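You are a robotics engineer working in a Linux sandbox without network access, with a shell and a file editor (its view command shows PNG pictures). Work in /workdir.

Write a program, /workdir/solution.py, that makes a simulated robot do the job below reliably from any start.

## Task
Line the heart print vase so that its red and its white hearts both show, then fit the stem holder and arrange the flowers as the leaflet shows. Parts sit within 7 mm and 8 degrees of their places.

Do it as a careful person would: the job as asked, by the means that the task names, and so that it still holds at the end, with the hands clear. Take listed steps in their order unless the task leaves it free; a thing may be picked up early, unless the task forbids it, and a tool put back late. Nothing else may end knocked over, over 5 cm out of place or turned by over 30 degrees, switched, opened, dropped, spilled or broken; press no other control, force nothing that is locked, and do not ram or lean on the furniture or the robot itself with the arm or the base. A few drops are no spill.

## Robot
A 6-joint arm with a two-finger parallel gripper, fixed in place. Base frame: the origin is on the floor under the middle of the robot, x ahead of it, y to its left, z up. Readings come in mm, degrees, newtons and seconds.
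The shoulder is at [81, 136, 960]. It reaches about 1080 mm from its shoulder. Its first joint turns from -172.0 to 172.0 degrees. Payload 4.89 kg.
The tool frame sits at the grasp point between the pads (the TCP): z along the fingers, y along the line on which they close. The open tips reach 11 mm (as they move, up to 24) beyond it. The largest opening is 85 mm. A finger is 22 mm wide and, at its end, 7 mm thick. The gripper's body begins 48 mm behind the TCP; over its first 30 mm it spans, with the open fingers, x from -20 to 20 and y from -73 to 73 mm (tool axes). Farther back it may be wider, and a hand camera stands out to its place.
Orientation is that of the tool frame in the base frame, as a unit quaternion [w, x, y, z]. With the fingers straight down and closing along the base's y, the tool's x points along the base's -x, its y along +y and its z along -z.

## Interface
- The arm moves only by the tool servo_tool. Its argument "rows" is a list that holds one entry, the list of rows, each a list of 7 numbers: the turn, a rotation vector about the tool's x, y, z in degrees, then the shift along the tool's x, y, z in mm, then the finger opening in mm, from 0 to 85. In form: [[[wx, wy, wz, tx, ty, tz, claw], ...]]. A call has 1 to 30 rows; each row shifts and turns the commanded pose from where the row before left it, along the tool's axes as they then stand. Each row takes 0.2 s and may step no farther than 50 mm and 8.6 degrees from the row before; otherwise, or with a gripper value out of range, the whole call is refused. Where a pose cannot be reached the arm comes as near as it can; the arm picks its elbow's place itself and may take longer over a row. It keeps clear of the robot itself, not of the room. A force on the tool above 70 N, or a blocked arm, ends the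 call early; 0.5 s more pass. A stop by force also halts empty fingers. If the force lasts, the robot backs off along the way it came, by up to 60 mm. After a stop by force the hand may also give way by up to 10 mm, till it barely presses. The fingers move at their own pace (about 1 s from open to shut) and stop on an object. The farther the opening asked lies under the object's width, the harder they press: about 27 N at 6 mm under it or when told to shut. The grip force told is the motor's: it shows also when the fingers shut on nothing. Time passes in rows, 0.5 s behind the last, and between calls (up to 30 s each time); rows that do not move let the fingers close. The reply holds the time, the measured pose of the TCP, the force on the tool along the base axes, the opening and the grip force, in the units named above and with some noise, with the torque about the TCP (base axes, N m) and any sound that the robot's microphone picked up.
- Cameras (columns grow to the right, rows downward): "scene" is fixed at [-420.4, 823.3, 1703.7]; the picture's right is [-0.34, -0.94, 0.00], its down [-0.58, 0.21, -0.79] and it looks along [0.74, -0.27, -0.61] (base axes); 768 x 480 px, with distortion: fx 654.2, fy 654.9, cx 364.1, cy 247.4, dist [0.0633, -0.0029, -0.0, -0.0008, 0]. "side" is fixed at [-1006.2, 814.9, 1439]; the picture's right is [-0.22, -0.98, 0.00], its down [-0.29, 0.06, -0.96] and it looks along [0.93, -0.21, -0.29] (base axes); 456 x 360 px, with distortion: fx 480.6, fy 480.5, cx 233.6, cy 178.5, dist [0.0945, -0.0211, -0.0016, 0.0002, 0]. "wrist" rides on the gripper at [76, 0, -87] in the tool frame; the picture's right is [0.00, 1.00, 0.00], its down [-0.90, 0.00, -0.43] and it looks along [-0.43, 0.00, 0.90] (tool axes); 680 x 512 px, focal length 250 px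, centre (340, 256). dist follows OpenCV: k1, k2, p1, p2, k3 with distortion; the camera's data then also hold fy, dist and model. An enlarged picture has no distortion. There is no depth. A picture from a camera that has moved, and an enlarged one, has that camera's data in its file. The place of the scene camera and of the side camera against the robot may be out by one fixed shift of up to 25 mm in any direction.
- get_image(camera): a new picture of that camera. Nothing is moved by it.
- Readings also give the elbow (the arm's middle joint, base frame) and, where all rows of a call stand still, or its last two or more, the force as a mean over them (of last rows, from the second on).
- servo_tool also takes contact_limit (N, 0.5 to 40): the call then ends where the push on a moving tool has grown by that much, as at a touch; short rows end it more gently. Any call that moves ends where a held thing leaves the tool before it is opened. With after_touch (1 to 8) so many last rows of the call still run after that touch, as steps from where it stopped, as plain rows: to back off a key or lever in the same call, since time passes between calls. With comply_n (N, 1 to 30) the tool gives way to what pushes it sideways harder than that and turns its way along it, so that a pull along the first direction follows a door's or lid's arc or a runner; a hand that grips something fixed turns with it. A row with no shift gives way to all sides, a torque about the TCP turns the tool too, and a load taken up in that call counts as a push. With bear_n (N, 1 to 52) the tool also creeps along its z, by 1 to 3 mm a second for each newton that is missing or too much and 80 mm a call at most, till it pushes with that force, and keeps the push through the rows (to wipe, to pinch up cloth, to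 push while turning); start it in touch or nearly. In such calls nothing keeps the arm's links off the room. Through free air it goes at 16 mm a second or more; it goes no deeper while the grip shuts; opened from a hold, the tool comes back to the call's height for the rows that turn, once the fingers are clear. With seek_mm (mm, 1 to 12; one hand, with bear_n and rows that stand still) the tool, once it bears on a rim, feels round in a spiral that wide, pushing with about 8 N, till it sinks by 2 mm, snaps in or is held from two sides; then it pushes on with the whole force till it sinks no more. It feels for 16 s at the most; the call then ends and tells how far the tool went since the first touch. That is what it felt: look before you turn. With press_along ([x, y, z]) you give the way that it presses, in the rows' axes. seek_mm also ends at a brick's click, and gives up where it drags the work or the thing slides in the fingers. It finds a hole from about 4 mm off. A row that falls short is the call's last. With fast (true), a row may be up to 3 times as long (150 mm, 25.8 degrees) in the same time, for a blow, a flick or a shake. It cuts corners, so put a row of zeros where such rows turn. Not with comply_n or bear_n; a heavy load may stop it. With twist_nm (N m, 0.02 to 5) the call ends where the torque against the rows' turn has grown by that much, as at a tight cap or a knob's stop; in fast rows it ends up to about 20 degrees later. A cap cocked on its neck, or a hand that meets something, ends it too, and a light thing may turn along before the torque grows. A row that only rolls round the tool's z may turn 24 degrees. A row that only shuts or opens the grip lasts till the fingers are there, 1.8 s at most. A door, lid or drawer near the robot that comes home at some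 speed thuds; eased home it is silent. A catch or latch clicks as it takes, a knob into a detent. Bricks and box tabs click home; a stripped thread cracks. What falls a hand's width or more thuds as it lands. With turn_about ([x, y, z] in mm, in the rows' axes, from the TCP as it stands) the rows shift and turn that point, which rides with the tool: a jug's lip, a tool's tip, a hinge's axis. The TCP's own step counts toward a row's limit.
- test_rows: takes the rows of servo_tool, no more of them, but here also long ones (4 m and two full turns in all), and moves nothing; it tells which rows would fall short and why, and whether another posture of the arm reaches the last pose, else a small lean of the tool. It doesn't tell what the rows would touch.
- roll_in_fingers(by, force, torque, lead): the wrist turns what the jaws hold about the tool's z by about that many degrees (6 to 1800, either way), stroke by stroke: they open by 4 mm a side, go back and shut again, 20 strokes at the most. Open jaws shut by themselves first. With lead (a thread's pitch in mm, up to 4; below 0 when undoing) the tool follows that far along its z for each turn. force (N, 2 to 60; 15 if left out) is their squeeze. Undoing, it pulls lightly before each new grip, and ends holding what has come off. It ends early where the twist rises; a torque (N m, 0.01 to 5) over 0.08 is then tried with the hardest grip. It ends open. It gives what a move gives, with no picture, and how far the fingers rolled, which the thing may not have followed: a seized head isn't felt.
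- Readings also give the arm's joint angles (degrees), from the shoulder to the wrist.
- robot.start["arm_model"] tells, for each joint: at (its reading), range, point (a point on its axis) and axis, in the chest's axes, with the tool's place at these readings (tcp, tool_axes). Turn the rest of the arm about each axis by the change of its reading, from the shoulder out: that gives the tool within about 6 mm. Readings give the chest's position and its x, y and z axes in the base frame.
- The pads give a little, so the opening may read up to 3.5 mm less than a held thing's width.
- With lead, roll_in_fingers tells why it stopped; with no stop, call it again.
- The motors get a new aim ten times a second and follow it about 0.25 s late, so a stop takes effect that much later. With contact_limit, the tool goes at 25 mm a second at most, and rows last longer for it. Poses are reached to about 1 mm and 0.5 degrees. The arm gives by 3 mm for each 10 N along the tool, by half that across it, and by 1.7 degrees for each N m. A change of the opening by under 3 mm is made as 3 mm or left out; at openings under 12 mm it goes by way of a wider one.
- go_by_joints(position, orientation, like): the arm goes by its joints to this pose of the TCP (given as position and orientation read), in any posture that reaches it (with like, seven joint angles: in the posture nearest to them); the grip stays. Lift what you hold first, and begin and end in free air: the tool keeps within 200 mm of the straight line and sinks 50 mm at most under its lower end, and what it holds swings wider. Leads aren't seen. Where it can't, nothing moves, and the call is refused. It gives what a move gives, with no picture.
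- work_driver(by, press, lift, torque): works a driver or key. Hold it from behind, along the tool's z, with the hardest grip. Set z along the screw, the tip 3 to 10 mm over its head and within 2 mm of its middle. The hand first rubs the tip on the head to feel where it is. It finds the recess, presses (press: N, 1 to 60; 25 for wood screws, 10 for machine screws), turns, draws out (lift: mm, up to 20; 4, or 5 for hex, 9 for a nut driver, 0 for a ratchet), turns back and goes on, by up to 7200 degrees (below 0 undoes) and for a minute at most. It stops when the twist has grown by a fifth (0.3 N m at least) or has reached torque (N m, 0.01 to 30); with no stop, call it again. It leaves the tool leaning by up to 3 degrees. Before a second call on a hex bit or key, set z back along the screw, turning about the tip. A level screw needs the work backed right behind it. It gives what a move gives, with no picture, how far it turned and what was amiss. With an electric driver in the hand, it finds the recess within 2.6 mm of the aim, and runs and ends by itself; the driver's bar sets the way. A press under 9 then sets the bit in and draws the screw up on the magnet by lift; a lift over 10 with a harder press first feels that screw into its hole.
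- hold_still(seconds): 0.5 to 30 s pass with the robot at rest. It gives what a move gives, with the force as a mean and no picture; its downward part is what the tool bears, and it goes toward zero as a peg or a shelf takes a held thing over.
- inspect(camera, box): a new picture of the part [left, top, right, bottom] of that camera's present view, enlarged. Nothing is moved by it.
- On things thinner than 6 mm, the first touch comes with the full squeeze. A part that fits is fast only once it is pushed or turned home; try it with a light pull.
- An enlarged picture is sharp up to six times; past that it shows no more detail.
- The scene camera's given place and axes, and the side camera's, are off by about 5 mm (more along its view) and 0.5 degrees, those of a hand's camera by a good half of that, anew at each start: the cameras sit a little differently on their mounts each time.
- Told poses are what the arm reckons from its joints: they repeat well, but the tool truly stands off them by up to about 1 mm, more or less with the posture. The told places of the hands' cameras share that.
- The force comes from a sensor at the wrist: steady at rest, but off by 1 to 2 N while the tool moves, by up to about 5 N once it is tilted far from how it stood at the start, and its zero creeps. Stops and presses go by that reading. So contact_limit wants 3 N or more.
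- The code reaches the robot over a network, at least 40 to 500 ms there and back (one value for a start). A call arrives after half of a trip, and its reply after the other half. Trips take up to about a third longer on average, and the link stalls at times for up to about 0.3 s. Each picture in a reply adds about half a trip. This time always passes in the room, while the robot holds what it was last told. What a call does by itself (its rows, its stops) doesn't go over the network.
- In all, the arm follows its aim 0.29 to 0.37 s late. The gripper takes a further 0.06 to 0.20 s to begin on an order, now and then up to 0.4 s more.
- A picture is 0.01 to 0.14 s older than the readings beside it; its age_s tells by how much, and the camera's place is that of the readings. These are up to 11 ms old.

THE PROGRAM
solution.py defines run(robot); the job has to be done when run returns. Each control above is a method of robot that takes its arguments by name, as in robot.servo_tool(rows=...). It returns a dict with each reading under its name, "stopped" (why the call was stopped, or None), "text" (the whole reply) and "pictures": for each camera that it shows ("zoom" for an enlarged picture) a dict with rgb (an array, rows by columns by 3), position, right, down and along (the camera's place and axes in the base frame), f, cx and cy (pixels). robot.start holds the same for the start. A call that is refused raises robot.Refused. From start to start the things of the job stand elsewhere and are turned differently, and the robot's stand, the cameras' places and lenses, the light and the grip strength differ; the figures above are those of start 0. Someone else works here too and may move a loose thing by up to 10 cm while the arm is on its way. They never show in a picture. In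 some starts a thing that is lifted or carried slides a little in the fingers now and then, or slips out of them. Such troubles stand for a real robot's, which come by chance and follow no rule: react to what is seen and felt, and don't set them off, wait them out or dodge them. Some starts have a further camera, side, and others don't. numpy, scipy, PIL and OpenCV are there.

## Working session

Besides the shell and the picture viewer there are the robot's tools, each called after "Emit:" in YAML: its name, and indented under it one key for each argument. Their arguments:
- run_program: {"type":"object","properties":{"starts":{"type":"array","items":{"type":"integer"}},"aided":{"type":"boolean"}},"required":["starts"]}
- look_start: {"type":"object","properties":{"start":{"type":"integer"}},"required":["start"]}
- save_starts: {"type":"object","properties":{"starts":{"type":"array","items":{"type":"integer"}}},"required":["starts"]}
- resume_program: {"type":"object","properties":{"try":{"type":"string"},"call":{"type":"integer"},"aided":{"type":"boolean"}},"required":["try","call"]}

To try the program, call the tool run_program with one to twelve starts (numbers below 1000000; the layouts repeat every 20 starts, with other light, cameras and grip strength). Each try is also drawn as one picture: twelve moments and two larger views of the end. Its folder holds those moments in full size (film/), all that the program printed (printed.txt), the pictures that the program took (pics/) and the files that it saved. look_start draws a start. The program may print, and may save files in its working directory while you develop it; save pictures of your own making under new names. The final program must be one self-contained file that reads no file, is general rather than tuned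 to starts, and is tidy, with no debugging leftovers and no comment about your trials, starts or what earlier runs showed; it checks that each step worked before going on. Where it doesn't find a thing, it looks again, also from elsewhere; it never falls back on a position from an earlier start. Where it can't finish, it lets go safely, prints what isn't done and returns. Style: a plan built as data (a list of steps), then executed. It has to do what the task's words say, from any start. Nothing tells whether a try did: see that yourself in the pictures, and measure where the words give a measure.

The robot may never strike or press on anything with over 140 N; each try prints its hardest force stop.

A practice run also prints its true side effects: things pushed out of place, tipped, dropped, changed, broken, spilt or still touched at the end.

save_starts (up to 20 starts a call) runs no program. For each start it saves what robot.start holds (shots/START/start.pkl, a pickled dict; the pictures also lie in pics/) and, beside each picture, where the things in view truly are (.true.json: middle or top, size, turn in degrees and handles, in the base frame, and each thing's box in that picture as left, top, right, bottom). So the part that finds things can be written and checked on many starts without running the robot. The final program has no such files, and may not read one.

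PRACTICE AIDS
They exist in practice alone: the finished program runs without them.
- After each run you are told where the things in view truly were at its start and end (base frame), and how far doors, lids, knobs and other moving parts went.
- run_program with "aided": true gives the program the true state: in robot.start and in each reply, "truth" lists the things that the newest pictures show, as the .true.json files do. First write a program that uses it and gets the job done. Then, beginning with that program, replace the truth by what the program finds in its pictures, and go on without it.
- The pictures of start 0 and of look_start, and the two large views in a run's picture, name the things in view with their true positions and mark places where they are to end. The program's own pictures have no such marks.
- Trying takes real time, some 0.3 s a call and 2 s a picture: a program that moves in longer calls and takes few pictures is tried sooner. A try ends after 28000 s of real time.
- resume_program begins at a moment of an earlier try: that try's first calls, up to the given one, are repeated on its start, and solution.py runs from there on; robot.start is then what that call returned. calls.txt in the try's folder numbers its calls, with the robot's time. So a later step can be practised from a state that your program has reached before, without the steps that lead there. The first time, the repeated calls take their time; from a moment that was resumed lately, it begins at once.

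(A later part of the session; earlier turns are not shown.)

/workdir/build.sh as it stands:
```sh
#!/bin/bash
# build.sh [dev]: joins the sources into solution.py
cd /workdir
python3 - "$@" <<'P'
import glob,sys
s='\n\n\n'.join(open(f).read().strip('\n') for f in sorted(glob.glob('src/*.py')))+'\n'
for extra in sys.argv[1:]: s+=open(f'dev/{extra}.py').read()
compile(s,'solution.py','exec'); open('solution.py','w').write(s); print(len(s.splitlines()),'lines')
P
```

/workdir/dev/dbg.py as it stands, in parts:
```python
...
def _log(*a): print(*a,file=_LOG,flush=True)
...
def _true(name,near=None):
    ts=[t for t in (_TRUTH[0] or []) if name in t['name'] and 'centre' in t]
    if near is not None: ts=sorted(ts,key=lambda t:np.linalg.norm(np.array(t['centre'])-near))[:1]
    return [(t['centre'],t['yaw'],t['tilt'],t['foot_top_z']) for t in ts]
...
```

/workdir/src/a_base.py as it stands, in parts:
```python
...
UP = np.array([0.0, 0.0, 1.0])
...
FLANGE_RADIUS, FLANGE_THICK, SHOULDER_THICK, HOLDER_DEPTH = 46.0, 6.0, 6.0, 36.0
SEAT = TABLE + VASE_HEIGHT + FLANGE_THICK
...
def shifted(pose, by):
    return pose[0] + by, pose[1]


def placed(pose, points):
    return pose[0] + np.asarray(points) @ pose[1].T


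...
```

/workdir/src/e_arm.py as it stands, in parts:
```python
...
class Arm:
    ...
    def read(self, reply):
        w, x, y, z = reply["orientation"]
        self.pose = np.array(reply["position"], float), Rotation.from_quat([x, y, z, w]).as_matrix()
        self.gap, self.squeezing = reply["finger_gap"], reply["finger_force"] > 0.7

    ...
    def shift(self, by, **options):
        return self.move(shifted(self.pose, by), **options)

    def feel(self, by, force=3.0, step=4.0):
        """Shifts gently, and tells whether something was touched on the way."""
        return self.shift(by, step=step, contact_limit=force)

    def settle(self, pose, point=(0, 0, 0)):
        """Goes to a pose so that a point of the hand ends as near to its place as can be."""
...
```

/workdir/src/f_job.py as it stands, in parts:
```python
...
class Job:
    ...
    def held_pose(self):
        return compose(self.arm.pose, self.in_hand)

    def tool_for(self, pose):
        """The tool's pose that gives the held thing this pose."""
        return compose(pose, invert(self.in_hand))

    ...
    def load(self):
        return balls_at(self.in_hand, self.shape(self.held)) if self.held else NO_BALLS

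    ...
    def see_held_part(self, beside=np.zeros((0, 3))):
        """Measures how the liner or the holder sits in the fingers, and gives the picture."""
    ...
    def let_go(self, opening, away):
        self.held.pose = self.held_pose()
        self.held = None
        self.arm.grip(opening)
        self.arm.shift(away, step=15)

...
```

```bash
cd /workdir && cat src/a_base.py src/e_arm.py
```

```text
"""Lines the heart print vase, fits the stem holder and arranges the flowers.

Everything is measured with the hand camera. Lengths are in mm, angles in degrees.
A pose is a pair (position, 3x3 axes) in the base frame unless it is said to be in
the hand.
"""
import contextlib
import copy
import itertools
from dataclasses import dataclass
from functools import partial

import cv2
import numpy as np
from scipy import ndimage
from scipy.optimize import least_squares, linear_sum_assignment
from scipy.spatial.transform import Rotation

UP = np.array([0.0, 0.0, 1.0])
LEVEL = np.eye(3)

# ---------------------------------------------------------------- the kit

TABLE, TABLE_BEARING = 760.0, 50.0
BOARD_HEIGHT, BLOCK_HEIGHT, BLOCK_FLOOR = 8.0, 40.0, 3.0
VASE_RADIUS, VASE_BORE, VASE_HEIGHT, VASE_FLOOR = 42.5, 39.5, 145.0, 12.0
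LIP_RADIUS, LIP_HEIGHT = 41.5, 145.8
LINER_RADIUS, LINER_HEIGHT = 37.4, 126.0
# The holder's origin is the middle of its flange's top face.
FLANGE_RADIUS, FLANGE_THICK, SHOULDER_THICK, HOLDER_DEPTH = 46.0, 6.0, 6.0, 36.0
SEAT = TABLE + VASE_HEIGHT + FLANGE_THICK
KNOB_RADIUS, KNOB_HEIGHT, KNOB_MOUTH = 11.0, 19.3, 4.0
HOLE_RING, HOLE_LEAN, HOLE_DEPTH, MIDDLE_DEPTH = 26.3, 18.0, 33.0, 38.0
MOUTH_RING, HOLE_MOUTH = 27.2, 4.5
ENGAGED = 9.0   # a stem whose tip is this deep is in its hole


# ---------------------------------------------------------------- geometry

def unit(v):
    v = np.asarray(v, float)
    return v / np.linalg.norm(v, axis=-1, keepdims=True)


def heading(angle):
    a = np.radians(angle)
    return np.stack([np.cos(a), np.sin(a), 0.0 * a], -1)


def bearing(v):
    return np.degrees(np.arctan2(v[1], v[0]))


def wrap(angle, period=360.0):
    return (angle + period / 2) % period - period / 2


def turn(vector):
    return Rotation.from_rotvec(vector, degrees=True).as_matrix()


def turn_of(axes):
    return Rotation.from_matrix(axes).as_rotvec(degrees=True)


def angle_between(a, b):
    return np.degrees(np.arccos(np.clip(unit(a) @ unit(b), -1, 1)))


def frame(z, x):
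    """Axes with the given z, and with x as near to the given one as can be."""
    z = unit(z)
    x = unit(x - z * (z @ x))
    return np.column_stack([x, np.cross(z, x), z])


def leaning(azimuth, tilt, axis=UP):
    """Tool axes that point down `axis`, tilted towards `azimuth`, the camera below."""
    ahead = heading(azimuth)
    ahead = ahead - (axis + UP) * (axis @ ahead) / (1 + axis[2])
    t = np.radians(tilt)
    return frame(ahead * np.sin(t) - axis * np.cos(t), -ahead * np.cos(t) - axis * np.sin(t))


def compose(a, b):
    return a[0] + a[1] @ b[0], a[1] @ b[1]


def invert(a):
    return -a[1].T @ a[0], a[1].T


def shifted(pose, by):
    return pose[0] + by, pose[1]


def placed(pose, points):
    return pose[0] + np.asarray(points) @ pose[1].T


def between(a, b, shares):
    """Positions and axes along the straight way from pose a to pose b."""
    shares = np.asarray(shares)[:, None]
    return a[0] + shares * (b[0] - a[0]), turn(shares * turn_of(b[1] @ a[1].T)) @ a[1]


def circle(radius, z=0.0, count=48):
    return radius * heading(np.arange(count) * 360.0 / count) + z * UP


# ---------------------------------------------------------------- the arm

class Trouble(Exception):
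    """Something did not go as it should; the step may be tried again."""


class Slipped(Trouble):
    """The held thing has left the fingers."""


class NoWay(Trouble):
    """The arm has not moved, as it has no way to where it was to go."""


def apart(a, b):
    """About how far the hand and its load move between two poses."""
    return np.linalg.norm(a[0] - b[0]) + 100 * np.linalg.norm(a[1] - b[1])


def finger_reach(opening):
    """How far the finger tips stand beyond the tool's origin."""
    return np.interp(opening, [20, 40, 60, 75, 85], [24, 23, 20, 15.5, 11])


def hand_boxes(opening):
    """Fingers, body, wrist and camera as boxes in the hand, for y >= 0: low and high corners."""
    tip, y = finger_reach(opening), opening / 2
    return np.array([
        [(-11, y, tip - 38), (11, y + 8, tip)],
        [(-14, y, tip - 52), (14, y + 22, tip - 37)],
        [(-20, -70, -65), (20, y / 2 + 48, tip - 46)],
        [(-20, -70, -92), (20, 68, -52)],
        [(-38, -70, -170), (38, 42, -98)],
        [(-60, -70, -300), (60, 60, -170)],
        [(-55, -70, -123), (-30, 14, -81)],
        [(64, -70, -118), (100, 14, -82)],
        [(36, -70, -128), (70, 7, -100)]], np.float32).transpose(1, 0, 2)


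NO_BALLS = np.zeros((0, 4))


def balls(points, radius):
    points = np.reshape(points, (-1, 3))
    return np.column_stack([points, np.full(len(points), radius)])


def balls_at(pose, shape):
    return np.column_stack([placed(pose, shape[:, :3]), shape[:, 3]])


def tube_balls(radius, height):
    """A cylinder that hangs from its origin."""
    return np.vstack([balls(circle(radius - 7, z, 16), 8) for z in (-6, 6 - height)]
                     + [balls(circle(radius / 2.2, -7, 6), 8)]
                     + [balls(z * UP, radius) for z in np.arange(-radius, radius - height, -25)])


def holder_balls():
    return np.vstack([balls(circle(41, -4, 16), 6), balls(circle(22, -7, 8), 8),
                      balls(circle(27, 8 - HOLDER_DEPTH, 12), 9), balls(9 * UP, 13)])


def block_balls():
    """The block's top, about the middle of its holes' floor."""
    x, y = np.meshgrid(np.linspace(-91, 91, 13), np.linspace(-78, 78, 11))
    return balls(np.stack([x, y, np.full(x.shape, BLOCK_HEIGHT - BLOCK_FLOOR - 12)], -1), 12)


def stem_balls(kind):
    stick = balls(np.arange(2, kind.length - 30, 9)[:, None] * UP, 2.5)
    if kind is HEART:
        lobes = [[x, 0, kind.length - drop]
                 for x, drop in ((15, 12), (-15, 12), (0, 15), (8, 24), (-8, 24), (0, 33))]
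        return np.vstack([stick, balls(lobes, 10)])
    return np.vstack([stick, balls((kind.length - kind.head + 3) * UP, kind.head),
                      balls((kind.length - 30) * UP, 11)])


def room(positions, axes, opening, obstacles, held=NO_BALLS):
    """For each pose of the tool, the least distance from the hand and its load to the obstacles."""
    near = np.linalg.norm(obstacles[:, None, :3] - positions[::3], axis=-1).min(1) < 360
    obstacles = obstacles[near]
    local = np.float32((obstacles[:, :3] - positions[:, None]) @ axes)[:, :, None]
    to_load = np.linalg.norm(local - np.float32(held[:, :3]), axis=-1) - held[:, 3]
    local[..., 1] = np.abs(local[..., 1])
    low, high = hand_boxes(opening)
    outside = np.maximum(low - local, local - high)
    to_hand = np.linalg.norm(np.maximum(outside, 0), axis=-1) + np.minimum(outside.max(-1), 0)
    gaps = np.concatenate([to_hand, to_load], -1).min(-1) - obstacles[:, 3]
    return gaps.min(-1, initial=100.0)


def lowest(positions, axes, opening, held=NO_BALLS):
    """For each pose of the tool, the height of the lowest point of the hand and its load."""
    low, high = hand_boxes(opening)
    up = axes[:, 2]
    hand = np.minimum(up[:, None, ::2] * low[:, ::2], up[:, None, ::2] * high[:, ::2]).sum(-1)
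    hand -= np.abs(up[:, 1:2]) * high[:, 1]
    load = up @ held[:, :3].T - held[:, 3]
    return positions[:, 2] + np.hstack([hand, load]).min(1)


class Arm:
    """Straight moves, the grip and the hand camera."""

    def __init__(self, robot):
        self.robot = robot
        self.opening = 85.0
        self.mount = np.zeros(3), LEVEL
        self.read(robot.start)
        picture = robot.get_image(camera="wrist")["pictures"]["wrist"]
        self.lens = View(picture, self.mount)
        self.camera = compose(invert(self.pose), self.lens.told)
        model = robot.start["arm_model"]
        point, axis = np.array(model["point"], float), np.array(model["axis"], float)
        self.shoulder = point[0] + robot.start["chest position"]
        self.side_step = (point[6] - point[0]) @ axis[1]
        self.wrist_length = abs((point[6] - point[4]) @ axis[5])
        self.tool_length = abs((model["tcp"] - point[5]) @ axis[6])
        self.length = sum(np.linalg.norm(np.cross(point[b] - point[a], axis[1]))
                          for a, b in ((1, 3), (3, 4)))

    def read(self, reply):
        w, x, y, z = reply["orientation"]
        self.pose = np.array(reply["position"], float), Rotation.from_quat([x, y, z, w]).as_matrix()
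        self.gap, self.squeezing = reply["finger_gap"], reply["finger_force"] > 0.7

    def spare_reach(self, positions, axes):
        """How much farther the arm could stretch at each pose; below zero where it can't go."""
        wrist = positions - self.tool_length * axes[..., 2] - self.shoulder
        out = np.maximum(np.hypot(wrist[..., 0], wrist[..., 1]), self.side_step + 1)
        side = heading(90 + np.degrees(np.arctan2(wrist[..., 1], wrist[..., 0])
                                       - np.arcsin(self.side_step / out)))
        link = unit(np.cross(axes[..., 2], side))
        stretch = np.linalg.norm(wrist - self.side_step * side - self.wrist_length * link, axis=-1)
        singular = np.abs((axes[..., 2] * side).sum(-1)) >= 0.95
        folded = (axes[..., 0] * link).sum(-1) >= 0.97
        return np.where(singular | folded, -100.0, self.length - stretch)

    def send(self, rows, **options):
        """Runs rows, and tells whether they ended at a touch."""
        for first in range(0, len(rows), 30):
            batch = [[*map(float, row), float(self.opening)] for row in rows[first:first + 30]]
            reply = self.robot.servo_tool(rows=[batch], **options)
            self.read(reply)
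            stopped = reply["stopped"]
            if stopped and "left the tool" in stopped:
                raise Slipped("it slipped out of the fingers")
            if stopped and options:
                return True
            if stopped or any(name.startswith("out of reach") for name in reply):
                raise Trouble(f"the arm did not get there ({stopped or 'out of reach'})")
        return False

    def move(self, *poses, step=40.0, **options):
        rows, at = [], self.pose
        for pose in poses:
            count = int(max(np.linalg.norm(pose[0] - at[0]) / step,
                            np.linalg.norm(turn_of(pose[1] @ at[1].T)) / 7)) + 1
            for after in zip(*between(at, pose, np.arange(1, count + 1) / count)):
                shift, axes = compose(invert(at), after)
                rows.append([*turn_of(axes), *shift])
                at = after
        return self.send(rows, **options)

    def shift(self, by, **options):
        return self.move(shifted(self.pose, by), **options)

    def feel(self, by, force=3.0, step=4.0):
        """Shifts gently, and tells whether something was touched on the way."""
        return self.shift(by, step=step, contact_limit=force)

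    def settle(self, pose, point=(0, 0, 0)):
        """Goes to a pose so that a point of the hand ends as near to its place as can be."""
        for _ in range(2):
            if np.linalg.norm(turn_of(pose[1] @ self.pose[1].T)) > 0.7:
                self.move(pose, step=20)
        for near in (0.6, 0.7, 0.8, 1.0):
            error = placed(pose, point) - placed(self.pose, point)
            if np.linalg.norm(error) < near:
                break
            self.shift(error, step=20)

    def grip(self, opening):
        self.opening = min(opening, 85.0)
        for _ in range(3):
            with contextlib.suppress(Slipped):
                self.send([np.zeros(6)] * 3)
                return

    def eye_pose(self, tool):
        return compose(compose(tool, self.camera), self.mount)

    def look(self, points):
        """An enlarged picture of the part of the hand camera's view that holds the points."""
        self.lens.eye, self.lens.axes = self.eye_pose(self.pose)
        whole = np.array(self.lens.rgb.shape[1::-1])
        pixels = np.clip(self.lens.project(points), 0, whole)
        low, high = pixels.min(0), pixels.max(0)
        size = whole * np.clip(((high - low) / whole).max(), 1 / 6, 1)
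        corner = np.clip((low + high - size) / 2, 0, whole - size)
        box = [int(round(edge)) for edge in (*corner, *(corner + size))]
        picture = self.robot.inspect(camera="wrist", box=box)["pictures"]["zoom"]
        return View(picture, self.mount)

    def viewpoint(self, target, azimuth, tilt, distance, aside):
        """The tool's pose from which the camera has the target well clear of the fingers."""
        axes = leaning(azimuth, tilt)
        sight = unit(axes @ self.camera[1] @ [aside, -0.12, 1])
        return target - distance * sight - axes @ self.camera[0], axes

    def route(self, goal, obstacles, held):
        """Poses to pass on a short, clear way to the goal, found by growing ways from both ends."""
        def leeway(way):
            return np.minimum(room(*way, self.opening, obstacles, held),
                              lowest(*way, self.opening, held) - TABLE - BLOCK_HEIGHT)

        def clear(a, b):
            way = between(a, b, np.linspace(0, 1, int(apart(a, b) / 9) + 2))
            needed = np.min([gap - 1 + 0.2 * np.linalg.norm(way[0] - end, axis=1)
                             for end, gap in zip(ends[0], gaps)], 0, initial=margin)
            return (self.spare_reach(*way).min() >= least_reach
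                    and all((leeway((way[0][k::-step], way[1][k::-step])) >= needed[k::-step]).all()
                            for k, step in ((-1, 5), (-1, 1))))

        def wander(pose, other):
            out = heading(bearing(pose[0]))
            spread = random.choice((15, 35, 70))
            axes = between(pose, other, [random.choice((0, 0, 0.3, 1))])[1][0]
            return (pose[0] + spread * (random.normal(size=3) + 0.5 * UP),
                    turn(np.cross(out, UP) * random.choice((0, 0, spread / 4))) @ axes)

        def shortened(way):
            way = [way[0]] + [pose for a, b in itertools.pairwise(way)
                              for pose in zip(*between(a, b, [0.25, 0.5, 0.75, 1]))]
            kept, at = [way[0]], 0
            while at < len(way) - 1:
                farthest_first = range(len(way) - 1, at + 1, -1)
                at = next((k for k in farthest_first if clear(way[at], way[k])), at + 1)
                kept.append(way[at])
            return kept

        def cost(way):      # a load is best kept away from the table's near edge
            inwards = -min(position @ heading(TABLE_BEARING) for position, _ in way)
            return sum(apart(a, b) for a, b in itertools.pairwise(way)) + 4 * inwards * held.any()

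        start, random = self.pose, np.random.default_rng(0)
        ends = between(start, goal, [0, 1])
        gaps, least_reach = leeway(ends), min(8.0, self.spare_reach(*ends).min() - 1)
        if self.spare_reach(*goal) < -5:
            raise NoWay("that is out of reach")
        trees, found = ([[start]], [[goal]]), []
        for count in range(3000):
            margin = max(5.0, 18 - count / 60) if not found else margin
            if count == 0 and clear(start, goal):
                return [goal]
            mine, theirs = trees[count % 2], trees[1 - count % 2]
            way = mine[random.integers(len(mine))]
            pose = wander(way[-1], theirs[0][0])
            if not (clear(pose, pose) and clear(way[-1], pose)):
                continue
            mine.append(way + [pose])
            other = min(theirs, key=lambda w: apart(w[-1], pose))
            if clear(pose, other[-1]):
                whole = mine[-1] + other[::-1]
                found.append(shortened(whole[::-1] if count % 2 else whole))
            if len(found) == (8 if held.any() else 4):
                break
        if not found:
            raise NoWay("no clear way was found")
        return min(found, key=cost)[1:]
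```

```bash
cd /workdir && cat dev/dbg.py dev/x_three.py; cat /tmp/nl2.py; cat resume.sh; ls runs | tail -20
```

```text
# ================= development wrapper (not part of the final program)
import pickle as _pk, sys as _sys, time as _time, traceback as _tb
np.set_printoptions(precision=1, suppress=True, linewidth=200)
_LOG=open('log.txt','w'); _N=[0]; _TRUTH=[None]; _ALL=[]
def _log(*a): print(*a,file=_LOG,flush=True)
def _caller():
    f=_sys._getframe(2); out=[]
    while f:
        n=f.f_code.co_name
        if not n.startswith('_') and n not in('run','<module>','send','move','shift','<listcomp>','w') and 'self' in f.f_locals: out.append(n)
        f=f.f_back
    return '<'.join(out[:3])
class _Robot:
    def __init__(s,r): s.r=r; s.start=r.start; s.Refused=r.Refused
    def __getattr__(s,n):
        def w(**k):
            _N[0]+=1; l=getattr(s.r,n)(**k)
            if 'truth' in l and l['truth']:
                _TRUTH[0]=l['truth']; _ALL.append((_N[0],l['truth'])); _pk.dump(_ALL,open('truths.pkl','wb'))
            if 'position' in l:
                _log(f"{_N[0]:3d} {l['clock']:6.1f} {_caller():34s}",len(k['rows'][0]) if 'rows' in k else n,np.array(l['position']),'F',np.array(l['force']),'g',l['finger_gap'],l['finger_force'],(l['stopped'] or '')[:70],l.get('sound','') or '',*[x for x in l if x.startswith('out of')])
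            else: _log(f"{_N[0]:3d}        {_caller():34s}",n,k.get('box',''))
            return l
        return w
def _true(name,near=None):
    ts=[t for t in (_TRUTH[0] or []) if name in t['name'] and 'centre' in t]
    if near is not None: ts=sorted(ts,key=lambda t:np.linalg.norm(np.array(t['centre'])-near))[:1]
    return [(t['centre'],t['yaw'],t['tilt'],t['foot_top_z']) for t in ts]
def _wrap(owner,name,show):
    old=owner[name] if isinstance(owner,dict) else getattr(owner,name)
    def w(*a,**k):
        t=_time.process_time(); r=old(*a,**k); t=_time.process_time()-t
        _log('       >',name,show(r,*a),f'({t:.1f}s)' if t>.5 else ''); return r
    if isinstance(owner,dict): owner[name]=w
    else: setattr(owner,name,w)
_G=globals()
_wrap(_G,'fit',lambda r,v,m,p,*a:f'{getattr(m,"func",m).__name__} {r[0][0]} d{r[0][0]-p[0]} turn{turn_of(r[0][1]@p[1].T)} q={r[1]:.2f}')
_wrap(_G,'trace',lambda r,v,s,k,e,sw:f'{k.name} end{s[1].T@(r[0]-s[0])} head{s[1].T@(r[1]-s[0])} seen={r[2]:.2f}')
_wrap(_G,'calibrate',lambda r,*a:f'mount {r[0][0]} {turn_of(r[0][1])} holder {r[1][0]} err {r[2]:.2f}')
_wrap(_G,'find_block',lambda r,*a:f"{r[0][0]} yaw {bearing(r[0][1][:,0]):.0f} {' '.join(f'{k.name[0]}{r[2][h]:.2f}' for h,k in r[1].items())}")
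_wrap(Arm,'route',lambda r,*a:' '.join(str(p[0].round()) for p in r))
_wrap(Job,'best_turn',lambda r,*a:f'yaw {bearing(r[:,0]):.0f}')
def _held(r,j,*a):
    p=compose(j.arm.pose,j.in_hand); k=getattr(j.held,'kind',None)
    mid=placed(p,k.length/2*UP) if k else p[0]
    return f'in hand {j.in_hand[0]} axis {j.in_hand[1][:,2]*57.3} | at {p[0]} mid {mid} true {_true(k.name if k else j.held.name.split()[-1],mid)}'
_wrap(_G,'neck_shift',lambda r,*a:f'{r:.1f}'); _wrap(Job,'tip_seen',lambda r,j,*a:f'{r[0][0]-placed(j.arm.pose,j.in_hand[0])}'); _wrap(_G,'heart_print',lambda r,*a:f'{r.max():.2f}'); _wrap(Job,'see_held_stem',_held); _wrap(Job,'see_held_part',_held)
_wrap(_G,'lip_centre',lambda r,v,p:f'{r[0]} d{r[0]-p} {r[1]:.2f}'); _wrap(Job,'push_in',lambda r,*a:f'depth {r:.1f}')
_wrap(Job,'nest',lambda r,j,p,*a:f'in at {placed(j.arm.pose,j.in_hand[0])-p[0]}')
_wrap(Job,'take_stem',lambda r,j,k,a:f'{k.name} lean {angle_between(-j.in_hand[1][:,2],UP):.0f}'); _wrap(_G,'presence',lambda r,v,p,*a:f'{r:.2f} {p[0]} {p[1][:,2]}'); _wrap(Job,'best_grasp',lambda r,*a:f'{np.array(r)}'); _wrap(Job,'is_planted',lambda r,*a:f'{r}'); _wrap(Job,'is_lined',lambda r,*a:f'{r}'); _wrap(Job,'is_seated',lambda r,j:f'{r} {j.holder.pose[0]-j.vase.pose[0]}')
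_T0=_time.time()
def _state(j):
    d={k:v for k,v in j.__dict__.items() if k not in('robot','arm','faults')}
    def enc(v):
        if isinstance(v,Part): return ('part',v.name,{k:x for k,x in v.__dict__.items() if k not in('edges','guesses')})
        if isinstance(v,Stem): return ('stem',v.kind.name,{k:x for k,x in v.__dict__.items() if k!='kind'})
        if isinstance(v,list): return ('list',[enc(x) for x in v])
        return ('raw',v)
    return {k:enc(v) for k,v in d.items()},j.arm.mount,j.arm.opening
def _restore(j,st):
    def dec(e,old=None):
        if e[0]=='part': old.__dict__.update(e[2]); return old
        if e[0]=='stem': x=Stem({k.name:k for k in BUNCH}[e[1]],None,0); x.__dict__.update(e[2]); return x
        if e[0]=='list': return [dec(x) for x in e[1]]
        return e[1]
    for k,e in st[0].items(): setattr(j,k,dec(e,getattr(j,k,None)))
    j.arm.mount,j.arm.opening=st[1:]
_RESUME=[None]
def _step(i,f):
    def w(j,*a):
        if _RESUME[0] is not None: _restore(j,_pk.loads(_RESUME[0])); _RESUME[0]=None
        if j.held is None: _pk.dump(_state(j),open(f'state{i}.pkl','wb'))
        _log(f'=== step {i} {f.__name__} {[getattr(x,"name",x) for x in a]} after call {_N[0]} wall {_time.time()-_T0:.0f}s cpu {_time.process_time():.0f}s')
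        try: return f(j,*a)
        except Exception as e: _log('!!!',repr(e)); raise
    return w
PLAN=[(n,_step(i,f),a) for i,(n,f,a) in enumerate(PLAN)]
_run=run
def run(robot):
    try: _run(_Robot(robot))
    except Exception: print(_tb.format_exc()[-1500:])

PLAN=PLAN[:3]
import re,sys,glob
for f in sorted(glob.glob(f'runs/{sys.argv[1]}*/log.txt')):
    L=open(f).read().split('=== step 2',1)[1].split('=== step 3')[0].splitlines(); print(f)
    for l in L:
        m=re.search(r'^\s*(\d+)\s+\S+ (\S+)\s+(\d+) (\[[^\]]*\]) F (\[[^\]]*\])',l)
        if m and (m[2].startswith(('feel<nest','feel<press')) or (m[2].startswith('nest') and int(m[3])>10)):
            print('  ',re.sub(' +',' ',f'{m[1]} {m[2][:16]} {m[3]} {m[4]} F{m[5]}'),'stop'*('stopped' in l))
#!/bin/bash
# resume.sh RUN STEP : builds a dev solution that goes on from that step
cd /workdir
python3 - "$@" <<'P'
import sys,glob
d=glob.glob(f'runs/{sys.argv[1]}*')[0]; k=int(sys.argv[2])
open('dev/res.py','w').write(f"_RESUME[0]={open(f'{d}/state{k}.pkl','rb').read()!r}\nPLAN=PLAN[{k}:]\n")
print(d,[l for l in open(d+'/log.txt') if l.startswith(f'=== step {k} ')][0])
P
./build.sh dbg res
060_start161
061_start141
061_start146
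061_start152
061_start161
062_start130
062_start141
063_start130
063_start141
063_start142
064_start130
064_start141
064_start142
064_start161
065_start141
065_start161
066_start130
066_start141
066_start144
066_start145
```

```bash
cd /workdir && cat dev/ed.py; cat /tmp/check2.py; python3 /tmp/nl2.py 066 | head -70
```

```text
import re
class Ed:
    def __init__(s,name): s.p=f'src/{name}.py'; s.s=open(s.p).read()
    def rep(s,a,b,n=1):
        assert s.s.count(a)==n,(s.s.count(a),a)
        s.s=s.s.replace(a,b); s.save()
    def meth(s,name,new):
        m=re.search(r'^    def %s\(.*?(?=^    def |^    # ---- |^    @|^\n\n# -----|^\n\n?\S|\Z)'%name,s.s,re.S|re.M)
        s.s=s.s[:m.start()]+(new.strip('\n')+'\n\n' if new else '')+s.s[m.end():]; s.save()
    def func(s,name,new):
        m=re.search(r'^def %s\(.*?(?=^\S|\Z)'%name,s.s,re.S|re.M)
        s.s=s.s[:m.start()]+(new.strip('\n')+'\n\n\n' if new else '')+s.s[m.end():]; s.save()
    def save(s): open(s.p,'w').write(re.sub(r'\n{4,}','\n\n\n',s.s))
import numpy as np
D={
130:((481,691),(481,691,835),(481,691,904,-31),(483,691,994,-31),[(443,713),(456,655),(503,728),(517,667)],[(518,701),(443,683)],[(471,728),(488,654)]),
139:((503,702),(503,702,836),(503,701,903,-35),(501,700,994,-35),[(467,725),(479,665),(529,736),(538,675)],[(541,706),(466,693)],[(496,739),(510,663)]),
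140:((543,657),(542,656,836),(542,657,903,-39),(540,658,994,-39),[(507,684),(514,624),(570,690),(575,628)],[(580,662),(504,652)],[(538,695),(545,619)]),
141:((535,691),(536,692,836),(536,692,903,-34),(536,694,994,-34),[(511,656),(500,716),(572,667),(561,728)],[(499,684),(573,700)],[(530,729),(543,654)]),
142:((485,709),(485,709,835),(485,709,903,-33),(483,707,994,-33),[(448,731),(460,672),(509,745),(521,683)],[(523,715),(448,699)],[(479,746),(491,671)]),
143:((560,692),(560,692,836),(560,692,903,-40),(563,692,994,-42),[(526,719),(531,660),(588,726),(593,663)],[(598,696),(522,688)],[(555,731),(565,654)]),
144:((485,675),(486,675,835),(485,675,903,-39),(484,677,994,-39),[(457,641),(450,701),(518,646),(512,709)],[(447,669),(523,678)],[(480,712),(488,636)]),
145:((533,653),(533,653,835),(533,653,904,-40),(533,655,994,-40),[(499,680),(505,619),(561,686),(566,623)],[(571,657),(495,648)],[(531,691),(536,614)]),
146:((537,662),(538,661,835),(537,662,903,-39),(538,659,994,-39),[(502,688),(509,628),(564,696),(570,633)],[(575,665),(499,656)],[(532,700),(541,624)]),
147:((528,686),(528,685,835),(529,685,903,-37),(531,686,994,-37),[(503,649),(493,710),(564,659),(555,720)],[(491,678),(567,689)],[(522,722),(533,647)]),
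148:((554,676),(554,676,836),(554,675,903,-39),(556,676,994,-39),[(519,702),(526,642),(582,709),(588,647)],[(592,679),(516,671)],[(550,713),(558,637)]),
150:((481,692),(482,691,836),(482,691,903,-34),(482,691,994,-35),[(445,715),(458,654),(507,727),(517,665)],[(519,699),(444,684)],[(475,729),(487,654)])}
s=np.sin(np.radians(18))
for k,(v,l,h,p,R,W,P) in D.items():
    c=np.array(h[:2]); worst=0
    for pts,angs,L in((R,(0,90,180,270),169),(W,(45,225),135),(P,(135,315),135)):
        r=26.3+(L/2-33)*s
        for a in angs:
            q=c+r*np.array([np.cos(np.radians(h[3]+a)),np.sin(np.radians(h[3]+a))])
            worst=max(worst,min(np.linalg.norm(q-x) for x in np.array(pts)))
    print(k,'liner %.1f holder %.1f heart %.1f mm %d deg, worst flower %.1f mm'%(np.linalg.norm(np.subtract(l[:2],v)),np.linalg.norm(c-v),np.linalg.norm(c-p[:2]),p[3]-h[3],worst))
runs/066_start130/log.txt
   52 feel<nest<fit_ho 10 [478.7 682.3 949.7] F[-0.9 0.3 0.7] 
   56 feel<nest<press_ 7 [477.9 682.2 943.8] F[ 0.8 0.2 11.4] 
   58 nest<press_home< 17 [477.7 682.3 942.8] F[-1.1 0.1 10.8] 
   63 feel<nest<press_ 7 [478.3 681.9 943.2] F[-0.4 -0.6 10.4] 
   65 nest<press_home< 17 [478.7 682.3 942.8] F[-0.3 0.7 9.6] 
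   71 feel<nest<press_ 7 [477.9 681.2 942.9] F[-1.7 0.4 10.9] 
   75 feel<nest<press_ 7 [478.5 680.7 943.8] F[-0.9 0.8 13.7] 
   77 nest<press_home< 17 [478.8 680.3 939.3] F[0.6 0.8 4.7] 
   78 feel<press_home< 6 [478.8 680.4 939.1] F[-0.2 0.1 2.7] stop
runs/066_start141/log.txt
   53 feel<nest<fit_ho 10 [530.2 685.2 950. ] F[ 0. -0.3 -0.2] 
   58 feel<nest<press_ 7 [530.7 684.6 945.4] F[-2.7 -1.2 11.3] 
   60 nest<press_home< 17 [531. 684.3 944.4] F[-1.3 -0.5 9.4] 
   64 feel<nest<press_ 7 [530.7 682.7 944.6] F[-0.8 -0.4 10.2] 
   66 nest<press_home< 17 [530.3 682.6 944.1] F[-0.6 -0.3 10.1] 
   69 feel<nest<press_ 7 [530.3 683.5 944.2] F[-2. -1.7 8.4] 
   71 nest<press_home< 17 [530.6 683. 943.9] F[-0.6 -0.3 8.4] 
   74 feel<nest<press_ 7 [530.2 684.7 944.3] F[-0.6 -1.2 8.1] 
   76 nest<press_home< 17 [530.5 684.8 943.8] F[0.8 1.9 8.2] 
   79 feel<nest<press_ 7 [529.8 684.4 943.8] F[-0.4 -0.9 9.7] 
   83 feel<nest<press_ 7 [529.7 684.4 943.5] F[-1.2 -0.8 10.4] 
   85 nest<press_home< 17 [529.5 684.4 943.2] F[-1. 0.1 9.7] 
   88 feel<nest<press_ 7 [531.1 683.4 943.4] F[-1. -0.5 12. ] 
   90 nest<press_home< 17 [531.4 683.5 943.2] F[-1. -0.3 10.1] 
   94 feel<nest<press_ 7 [529.3 683. 943.7] F[ 0.1 0.2 12.6] 
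   96 nest<press_home< 17 [527.8 683.9 943.1] F[-1.7 2.9 10.5] 
   101 feel<nest<press_ 7 [528.8 682.9 943.4] F[-0.7 -0.1 10.9] 
   103 nest<press_home< 17 [528.3 683.4 943.2] F[-0.9 0.3 10.3] 
   107 feel<nest<press_ 7 [529.6 684.3 942.9] F[-2. -1.5 10.2] 
   113 feel<nest<press_ 7 [528.9 683.4 943.1] F[-1.5 -1.3 10.5] 
   115 nest<press_home< 17 [530.1 683.1 942.9] F[-0.8 -1.2 9.9] 
   120 feel<nest<press_ 7 [528.6 682.7 942.9] F[-1.7 -0.3 9.9] 
   124 feel<nest<press_ 7 [529.5 682.3 943.4] F[-0.7 0.4 11.5] 
   126 nest<press_home< 17 [530.1 681.4 942.4] F[ 0.5 -1. 7.9] 
   128 feel<nest<press_ 7 [529.1 681.7 942.7] F[-1.2 -1.3 9.6] 
   130 nest<press_home< 17 [530.4 680.9 942.4] F[-0.3 -1. 7.4] 
   133 feel<nest<press_ 7 [529.3 681.1 942.4] F[-1.3 -0.8 9.9] 
   135 nest<press_home< 17 [529.5 681.1 942.1] F[0.4 0.6 9.7] 
   140 feel<nest<press_ 7 [528.7 681.3 942.4] F[-0.9 -1. 10.2] 
   145 feel<nest<press_ 7 [527.4 682.3 943.8] F[-0.1 -0.4 11.5] 
   147 nest<press_home< 17 [527.3 682.5 938.8] F[-0.3 0.2 4.1] 
   148 feel<press_home< 6 [527.1 682.4 938.8] F[-0.6 2. 17.5] 
runs/066_start144/log.txt
   53 feel<nest<fit_ho 10 [475.3 658.5 948.8] F[-0.6 -0.9 -1. ] 
   56 feel<nest<press_ 7 [475.4 657.5 939.9] F[-0.1 0.1 3.9] 
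   58 feel<press_home< 6 [475.3 657.4 939.7] F[-1.9 -1.8 16.8] 
runs/066_start145/log.txt
   58 feel<nest<fit_ho 10 [528.5 643.6 949.5] F[-1.5 0.8 -0.3] 
   61 feel<nest<press_ 7 [528.8 645. 942.6] F[-2.5 -0.9 6.4] 
   63 nest<press_home< 17 [528.8 644.2 942. ] F[-1.3 -0.4 4.9] 
   66 feel<nest<press_ 7 [528.3 644.3 943.1] F[-0.9 0. 8.5] 
   70 feel<nest<press_ 7 [528.9 643.9 942.9] F[-1.6 2.2 7. ] 
   76 feel<nest<press_ 7 [530.6 643.9 944.4] F[-3. -1. 11.9] 
   78 nest<press_home< 17 [530.7 642.8 941.4] F[-2.2 -0.1 5. ] 
   79 feel<press_home< 6 [530.5 642.8 941.4] F[-1.5 0.7 1.2] stop
   87 feel<nest<press_ 7 [528.9 644.7 943.3] F[-2.6 -2.1 11.2] 
   89 nest<press_home< 17 [528.6 645.3 941.3] F[-2. 0.1 7.6] 
   95 feel<nest<press_ 7 [528.3 643.9 943.6] F[-1.9 0.9 11. ] 
   97 nest<press_home< 17 [527.8 644.2 941.3] F[-1.5 1.4 8.1] 
   100 feel<nest<press_ 7 [528.6 644.9 942.4] F[-1.8 -1.6 9.9] 
   104 feel<nest<press_ 7 [528.4 643.8 941.3] F[-2.6 -0.8 9.3] 
   109 feel<nest<press_ 7 [528.6 643.2 942.9] F[-2.2 2. 8.5] 
   114 feel<nest<press_ 7 [527. 642.9 942.9] F[-1.3 0. 11.7] 
   118 feel<nest<press_ 7 [528.3 642.2 943.5] F[-3.1 0.7 12.5] 
   120 nest<press_home< 17 [527.9 642. 941.6] F[-1.4 0.5 8.9] 
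   123 feel<nest<press_ 7 [528.9 642. 941.6] F[-3.4 0. 7.3] 
   125 nest<press_home< 17 [529.4 641.6 941.4] F[-3.6 -0.7 6.9] 
   128 feel<nest<press_ 7 [529.6 642.6 942.1] F[-2.7 -0.6 8.8] 
   133 feel<nest<press_ 7 [528.8 642.2 943.2] F[-1.8 -0.8 10.4] 
```

```bash
cd /workdir && cat > dev/x_push.py <<'E'

def _ph(self, rim, axes):
    pose=(rim + (FLANGE_THICK + SHOULDER_THICK) * UP, axes)
    self.arm.settle(self.tool_for(shifted(pose, 5 * UP)), placed(self.in_hand, -FLANGE_THICK * UP))
    self.arm.feel(-13*UP, 20, 2)
    self.see_held_part()
    for i in range(9):
        self.arm.feel(-1.5*UP, 30, 1)
        r=self.arm.robot.hold_still(seconds=0.5); self.arm.read(r)
        _log('   PUSH',i,'z',round(self.held_pose()[0][2]-SEAT,1),'F',r['force'],'T',r['torque'])
        if r['force'][2]>42: break
        if i%2: 
            self.see_held_part(); _log('   SEEN z',round(self.held_pose()[0][2]-SEAT,1),'lean',self.held_pose()[1][:2,2]*57.3, _true('holder'))
    self.see_held_part(); _log('   SEEN z',round(self.held_pose()[0][2]-SEAT,1),'lean',self.held_pose()[1][:2,2]*57.3, _true('holder'))
    self.arm.shift(10*UP)
    self.let_go(45,45*UP)
Job.press_home=_ph
E
./build.sh dbg x_three x_push
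```

```text
1940 lines
```

Emit:
run_program:
  starts: [141,130,145]
  aided: true

```text
start 141: the program ran to its end; ended at 153 s after 108 calls; force stops 0; side effects: none; picture: runs/067_start141/film.png
truly, at the start (base frame, mm): heart print vase middle [535.0, 692.0, 833.0], turned 30.0 degrees; pink card liner middle [404.0, 818.0, 831.0], turned -45.0 degrees; stem holder middle [329.0, 743.0, 796.0], turned -45.0 degrees; heart pick middle [709.0, 531.0, 864.0], turned -60.0 degrees; red rose middle [670.0, 597.0, 848.0], turned -60.0 degrees; white rosebud middle [563.0, 532.0, 831.0], turned -60.0 degrees; red rose middle [745.0, 466.0, 848.0], turned -60.0 degrees; pink rosebud middle [601.0, 470.0, 831.0], turned -60.0 degrees; red rose middle [617.0, 566.0, 848.0], turned -60.0 degrees; white rosebud middle [638.0, 405.0, 831.0], turned -60.0 degrees; red rose middle [691.0, 435.0, 848.0], turned -60.0 degrees; pink rosebud middle [653.0, 500.0, 831.0], turned -60.0 degrees
truly, at the end (base frame, mm): heart print vase middle [535.0, 692.0, 833.0], turned 30.0 degrees; pink card liner middle [534.0, 692.0, 835.0], turned -47.0 degrees; stem holder middle [534.0, 692.0, 908.0], turned -37.0 degrees; heart pick middle [709.0, 531.0, 864.0], turned -60.0 degrees; red rose middle [670.0, 597.0, 848.0], turned -60.0 degrees; white rosebud middle [563.0, 532.0, 831.0], turned -60.0 degrees; red rose middle [745.0, 466.0, 848.0], turned -60.0 degrees; pink rosebud middle [601.0, 470.0, 831.0], turned -60.0 degrees; red rose middle [617.0, 566.0, 848.0], turned -60.0 degrees; white rosebud middle [638.0, 405.0, 831.0], turned -60.0 degrees; red rose middle [691.0, 435.0, 848.0], turned -60.0 degrees; pink rosebud middle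 [653.0, 500.0, 831.0], turned -60.0 degrees; leaflet middle [771.0, 700.0, 893.0], turned -45.0 degrees; stem block middle [654.0, 500.0, 780.0], turned -60.0 degrees; liner board middle [322.0, 824.0, 764.0], turned -45.0 degrees; white card liner middle [316.0, 906.0, 831.0], turned -45.0 degrees
All done.

start 130: the program ran to its end; ended at 144 s after 89 calls; force stops 0; side effects: none; picture: runs/067_start130/film.png
truly, at the start (base frame, mm): heart print vase middle [481.0, 692.0, 833.0], turned 22.0 degrees; pink card liner middle [394.0, 807.0, 831.0], turned -49.0 degrees; stem holder middle [314.0, 737.0, 796.0], turned -49.0 degrees; heart pick middle [678.0, 538.0, 864.0], turned -31.0 degrees; red rose middle [612.0, 577.0, 847.0], turned -31.0 degrees; white rosebud middle [549.0, 470.0, 831.0], turned -31.0 degrees; red rose middle [740.0, 500.0, 847.0], turned -31.0 degrees; pink rosebud middle [612.0, 433.0, 831.0], turned -31.0 degrees; red rose middle [580.0, 525.0, 848.0], turned -31.0 degrees; white rosebud middle [676.0, 394.0, 831.0], turned -31.0 degrees; red rose middle [708.0, 446.0, 848.0], turned -31.0 degrees; pink rosebud middle [643.0, 484.0, 831.0], turned -31.0 degrees
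truly, at the end (base frame, mm): heart print vase middle [481.0, 692.0, 833.0], turned 22.0 degrees; pink card liner middle [482.0, 692.0, 835.0], turned -44.0 degrees; stem holder middle [482.0, 691.0, 908.0], turned -33.0 degrees; heart pick middle [678.0, 538.0, 864.0], turned -31.0 degrees; red rose middle [612.0, 577.0, 847.0], turned -31.0 degrees; white rosebud middle [549.0, 470.0, 831.0], turned -31.0 degrees; red rose middle [740.0, 500.0, 847.0], turned -31.0 degrees; pink rosebud middle [612.0, 433.0, 831.0], turned -31.0 degrees; red rose middle [580.0, 525.0, 848.0], turned -31.0 degrees; white rosebud middle [676.0, 394.0, 831.0], turned -31.0 degrees; red rose middle [708.0, 446.0, 848.0], turned -31.0 degrees; pink rosebud middle [643.0, 484.0, 831.0], turned -31.0 degrees; leaflet middle [751.0, 706.0, 893.0], turned -44.0 degrees; liner board middle [313.0, 818.0, 764.0], turned -49.0 degrees; white card liner middle [313.0, 900.0, 831.0], turned -49.0 degrees; red card liner middle [231.0, 830.0, 831.0], turned -49.0 degrees
All done.

start 145: the program ran to its end; ended at 127 s after 90 calls; force stops 0; side effects: none; picture: runs/067_start145/film.png
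truly, at the start (base frame, mm): heart print vase middle [533.0, 653.0, 833.0], turned 39.0 degrees; pink card liner middle [416.0, 848.0, 831.0], turned -38.0 degrees; stem holder middle [350.0, 765.0, 796.0], turned -38.0 degrees; heart pick middle [703.0, 546.0, 864.0], turned -40.0 degrees; red rose middle [644.0, 594.0, 847.0], turned -40.0 degrees; white rosebud middle [565.0, 498.0, 831.0], turned -40.0 degrees; red rose middle [760.0, 498.0, 847.0], turned -40.0 degrees; pink rosebud middle [622.0, 451.0, 830.0], turned -40.0 degrees; red rose middle [605.0, 548.0, 848.0], turned -40.0 degrees; white rosebud middle [679.0, 403.0, 831.0], turned -40.0 degrees; red rose middle [718.0, 449.0, 848.0], turned -40.0 degrees; pink rosebud middle [661.0, 498.0, 831.0], turned -40.0 degrees; red card liner middle [252.0, 841.0, 831.0], turned -38.0 degrees
truly, at the end (base frame, mm): heart print vase middle [533.0, 653.0, 833.0], turned 39.0 degrees; pink card liner middle [534.0, 654.0, 835.0], turned -40.0 degrees; stem holder middle [534.0, 654.0, 907.0], turned -39.0 degrees; heart pick middle [703.0, 546.0, 864.0], turned -40.0 degrees; red rose middle [644.0, 594.0, 847.0], turned -40.0 degrees; white rosebud middle [565.0, 498.0, 831.0], turned -40.0 degrees; red rose middle [760.0, 498.0, 847.0], turned -40.0 degrees; pink rosebud middle [622.0, 451.0, 830.0], turned -40.0 degrees; red rose middle [605.0, 548.0, 848.0], turned -40.0 degrees; white rosebud middle [679.0, 403.0, 831.0], turned -40.0 degrees; red rose middle [718.0, 449.0, 848.0], turned -40.0 degrees; pink rosebud middle [661.0, 498.0, 831.0], turned -40.0 degrees; leaflet middle [771.0, 700.0, 893.0], turned -45.0 degrees; stem block middle [662.0, 498.0, 780.0], turned -40.0 degrees;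 liner board middle [334.0, 845.0, 764.0], turned -38.0 degrees; red card liner middle [252.0, 841.0, 831.0], turned -38.0 degrees
All done.
```

```bash
cd /workdir && for s in 141 130 145; do echo == $s; grep -E "PUSH|SEEN" runs/067_start$s/log.txt | cut -c1-170; done
```

```text
== 141
   PUSH 0 z 5.3 F [-1.5, 2.3, 15.2] T [0.06, -0.13, -0.04]
   PUSH 1 z 5.2 F [-1.1, 2.7, 16.5] T [0.02, -0.21, -0.03]
   SEEN z 5.0 lean [-0.6  1.2] [([534.0, 692.0, 908.0], -37.0, 1, [879.0, 938.0])]
   PUSH 2 z 4.8 F [-1.2, 3.0, 19.5] T [0.06, -0.23, -0.04]
   PUSH 3 z 4.7 F [-2.5, 2.5, 21.2] T [0.11, -0.15, -0.03]
   SEEN z 4.9 lean [-0.4  1.7] [([534.0, 692.0, 908.0], -37.0, 2, [878.0, 938.0])]
   PUSH 4 z 4.7 F [-2.8, 1.8, 24.2] T [0.17, -0.14, -0.06]
   PUSH 5 z 4.8 F [-1.0, 3.4, 25.7] T [0.25, -0.2, -0.04]
   SEEN z 4.7 lean [-0.1  2. ] [([534.0, 692.0, 908.0], -37.0, 2, [878.0, 938.0])]
   PUSH 6 z 4.6 F [-1.2, 1.4, 27.6] T [0.23, -0.16, -0.05]
   PUSH 7 z 4.1 F [-1.0, 3.3, 30.1] T [0.26, -0.21, -0.05]
   SEEN z 4.5 lean [0.1 2. ] [([534.0, 692.0, 908.0], -37.0, 2, [878.0, 938.0])]
   PUSH 8 z 4.5 F [-2.1, 0.6, 32.0] T [0.24, -0.2, -0.05]
   SEEN z 4.5 lean [0.2 2.1] [([534.0, 692.0, 908.0], -37.0, 2, [878.0, 938.0])]
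== 130
   PUSH 0 z 3.9 F [0.1, 0.3, 13.3] T [-0.17, 0.18, 0.0]
   PUSH 1 z 3.9 F [-0.4, 1.9, 15.1] T [-0.11, 0.16, 0.0]
   SEEN z 4.2 lean [-0.  -0.6] [([482.0, 691.0, 907.0], -34.0, 1, [879.0, 936.0])]
   PUSH 2 z 4.0 F [0.6, -0.4, 18.6] T [-0.14, 0.11, -0.02]
   PUSH 3 z 4.0 F [-1.2, -1.3, 19.9] T [-0.03, 0.13, -0.01]
   SEEN z 3.9 lean [ 0.1 -0.7] [([482.0, 691.0, 907.0], -34.0, 1, [879.0, 936.0])]
   PUSH 4 z 3.7 F [-1.5, -0.9, 23.2] T [-0.07, 0.08, -0.02]
   PUSH 5 z 3.7 F [0.2, 1.3, 24.5] T [0.0, -0.02, -0.06]
   SEEN z 4.0 lean [ 0.2 -0.7] [([482.0, 691.0, 907.0], -34.0, 1, [879.0, 936.0])]
   PUSH 6 z 3.7 F [-1.4, -0.8, 26.1] T [0.0, 0.11, -0.05]
   PUSH 7 z 3.2 F [-1.9, -0.9, 28.2] T [-0.02, 0.12, -0.05]
   SEEN z 3.9 lean [ 0.2 -0.5] [([482.0, 692.0, 907.0], -33.0, 1, [879.0, 936.0])]
   PUSH 8 z 3.9 F [-1.9, -1.1, 32.0] T [-0.05, 0.2, -0.02]
   SEEN z 3.9 lean [ 0.  -0.6] [([482.0, 692.0, 907.0], -33.0, 1, [879.0, 936.0])]
== 145
   PUSH 0 z 4.2 F [-2.8, -0.6, 12.7] T [-0.09, -0.19, -0.08]
   PUSH 1 z 4.1 F [-3.3, -0.9, 16.3] T [-0.1, -0.21, -0.12]
   SEEN z 3.9 lean [-1.1 -0.6] [([533.0, 653.0, 908.0], -39.0, 1, [879.0, 937.0])]
   PUSH 2 z 3.9 F [-3.4, -0.3, 17.9] T [-0.09, -0.23, -0.13]
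   PUSH 3 z 3.8 F [-3.4, -0.6, 19.5] T [-0.01, -0.22, -0.12]
   SEEN z 3.8 lean [-1.2 -0.7] [([533.0, 654.0, 907.0], -39.0, 1, [878.0, 936.0])]
   PUSH 4 z 2.4 F [-3.6, -0.3, 18.4] T [-0.09, -0.38, -0.14]
   PUSH 5 z 2.4 F [-4.3, -0.6, 22.0] T [-0.12, -0.33, -0.15]
   SEEN z 3.6 lean [-1.  -0.8] [([534.0, 654.0, 907.0], -39.0, 1, [878.0, 936.0])]
   PUSH 6 z 3.5 F [-2.6, 0.0, 23.7] T [-0.05, -0.43, -0.16]
   PUSH 7 z 3.3 F [-4.6, -3.0, 25.8] T [-0.09, -0.33, -0.16]
   SEEN z 3.4 lean [-1.1 -0.9] [([534.0, 654.0, 907.0], -39.0, 1, [878.0, 936.0])]
   PUSH 8 z 3.3 F [-4.6, -0.7, 29.4] T [-0.03, -0.36, -0.15]
   SEEN z 3.4 lean [-1.2 -1.1] [([534.0, 654.0, 907.0], -39.0, 1, [878.0, 936.0])]
```

```bash
cd /workdir && cat > /tmp/ly.py <<'E'
import pickle,glob,sys,numpy as np,re
for f in sorted(glob.glob('runs/0[4-6]*/truths.pkl')):
    A=pickle.load(open(f,'rb')); out=[]; last=None
    for n,T in A:
        for t in T:
            if 'pink card' in t['name'] and 'centre' in t:
                k=(int(t['yaw']),int(t['centre'][2]/8))
                if k!=last: out.append(f"{n}:{t['yaw']:.0f}@{t['centre'][2]:.0f}"); last=k
    print(f[5:-11],' '.join(out[:9]))
E
python3 /tmp/ly.py | tail -30; ls runs/059*/ | head -20
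```

```text
058_start141 1:-45@831 26:-45@832 28:-45@882 29:-47@994 31:-47@973 32:-47@953 34:-47@863 35:-49@835 82:-51@836
065_start141 1:-45@831 26:-46@832 28:-46@881 29:-47@993 31:-47@973 32:-47@952 34:-47@865 35:-48@835 85:-45@836
065_start161 1:-45@831 26:-45@832 27:-45@881 28:-47@994 30:-47@974 31:-47@953 33:-47@864 34:-49@835 75:-48@835
067_start130 1:-49@831 29:-48@832 31:-48@882 32:-47@993 34:-47@973 36:-47@951 38:-47@866 39:-45@835 81:-44@835
067_start141 1:-45@831 27:-46@832 29:-46@881 30:-47@994 32:-47@973 34:-47@953 36:-47@863 37:-47@835 63:-48@835
067_start145 1:-38@831 28:-39@831 30:-39@881 31:-42@994 33:-42@975 35:-42@954 37:-42@865 38:-43@835 62:-41@835
runs/059_start149/:
calls.txt
film
film.png
pics
printed.txt
solution.py

runs/059_start151/:
calls.txt
film
film.png
pics
printed.txt
solution.py

runs/059_start152/:
calls.txt
film
film.png
```

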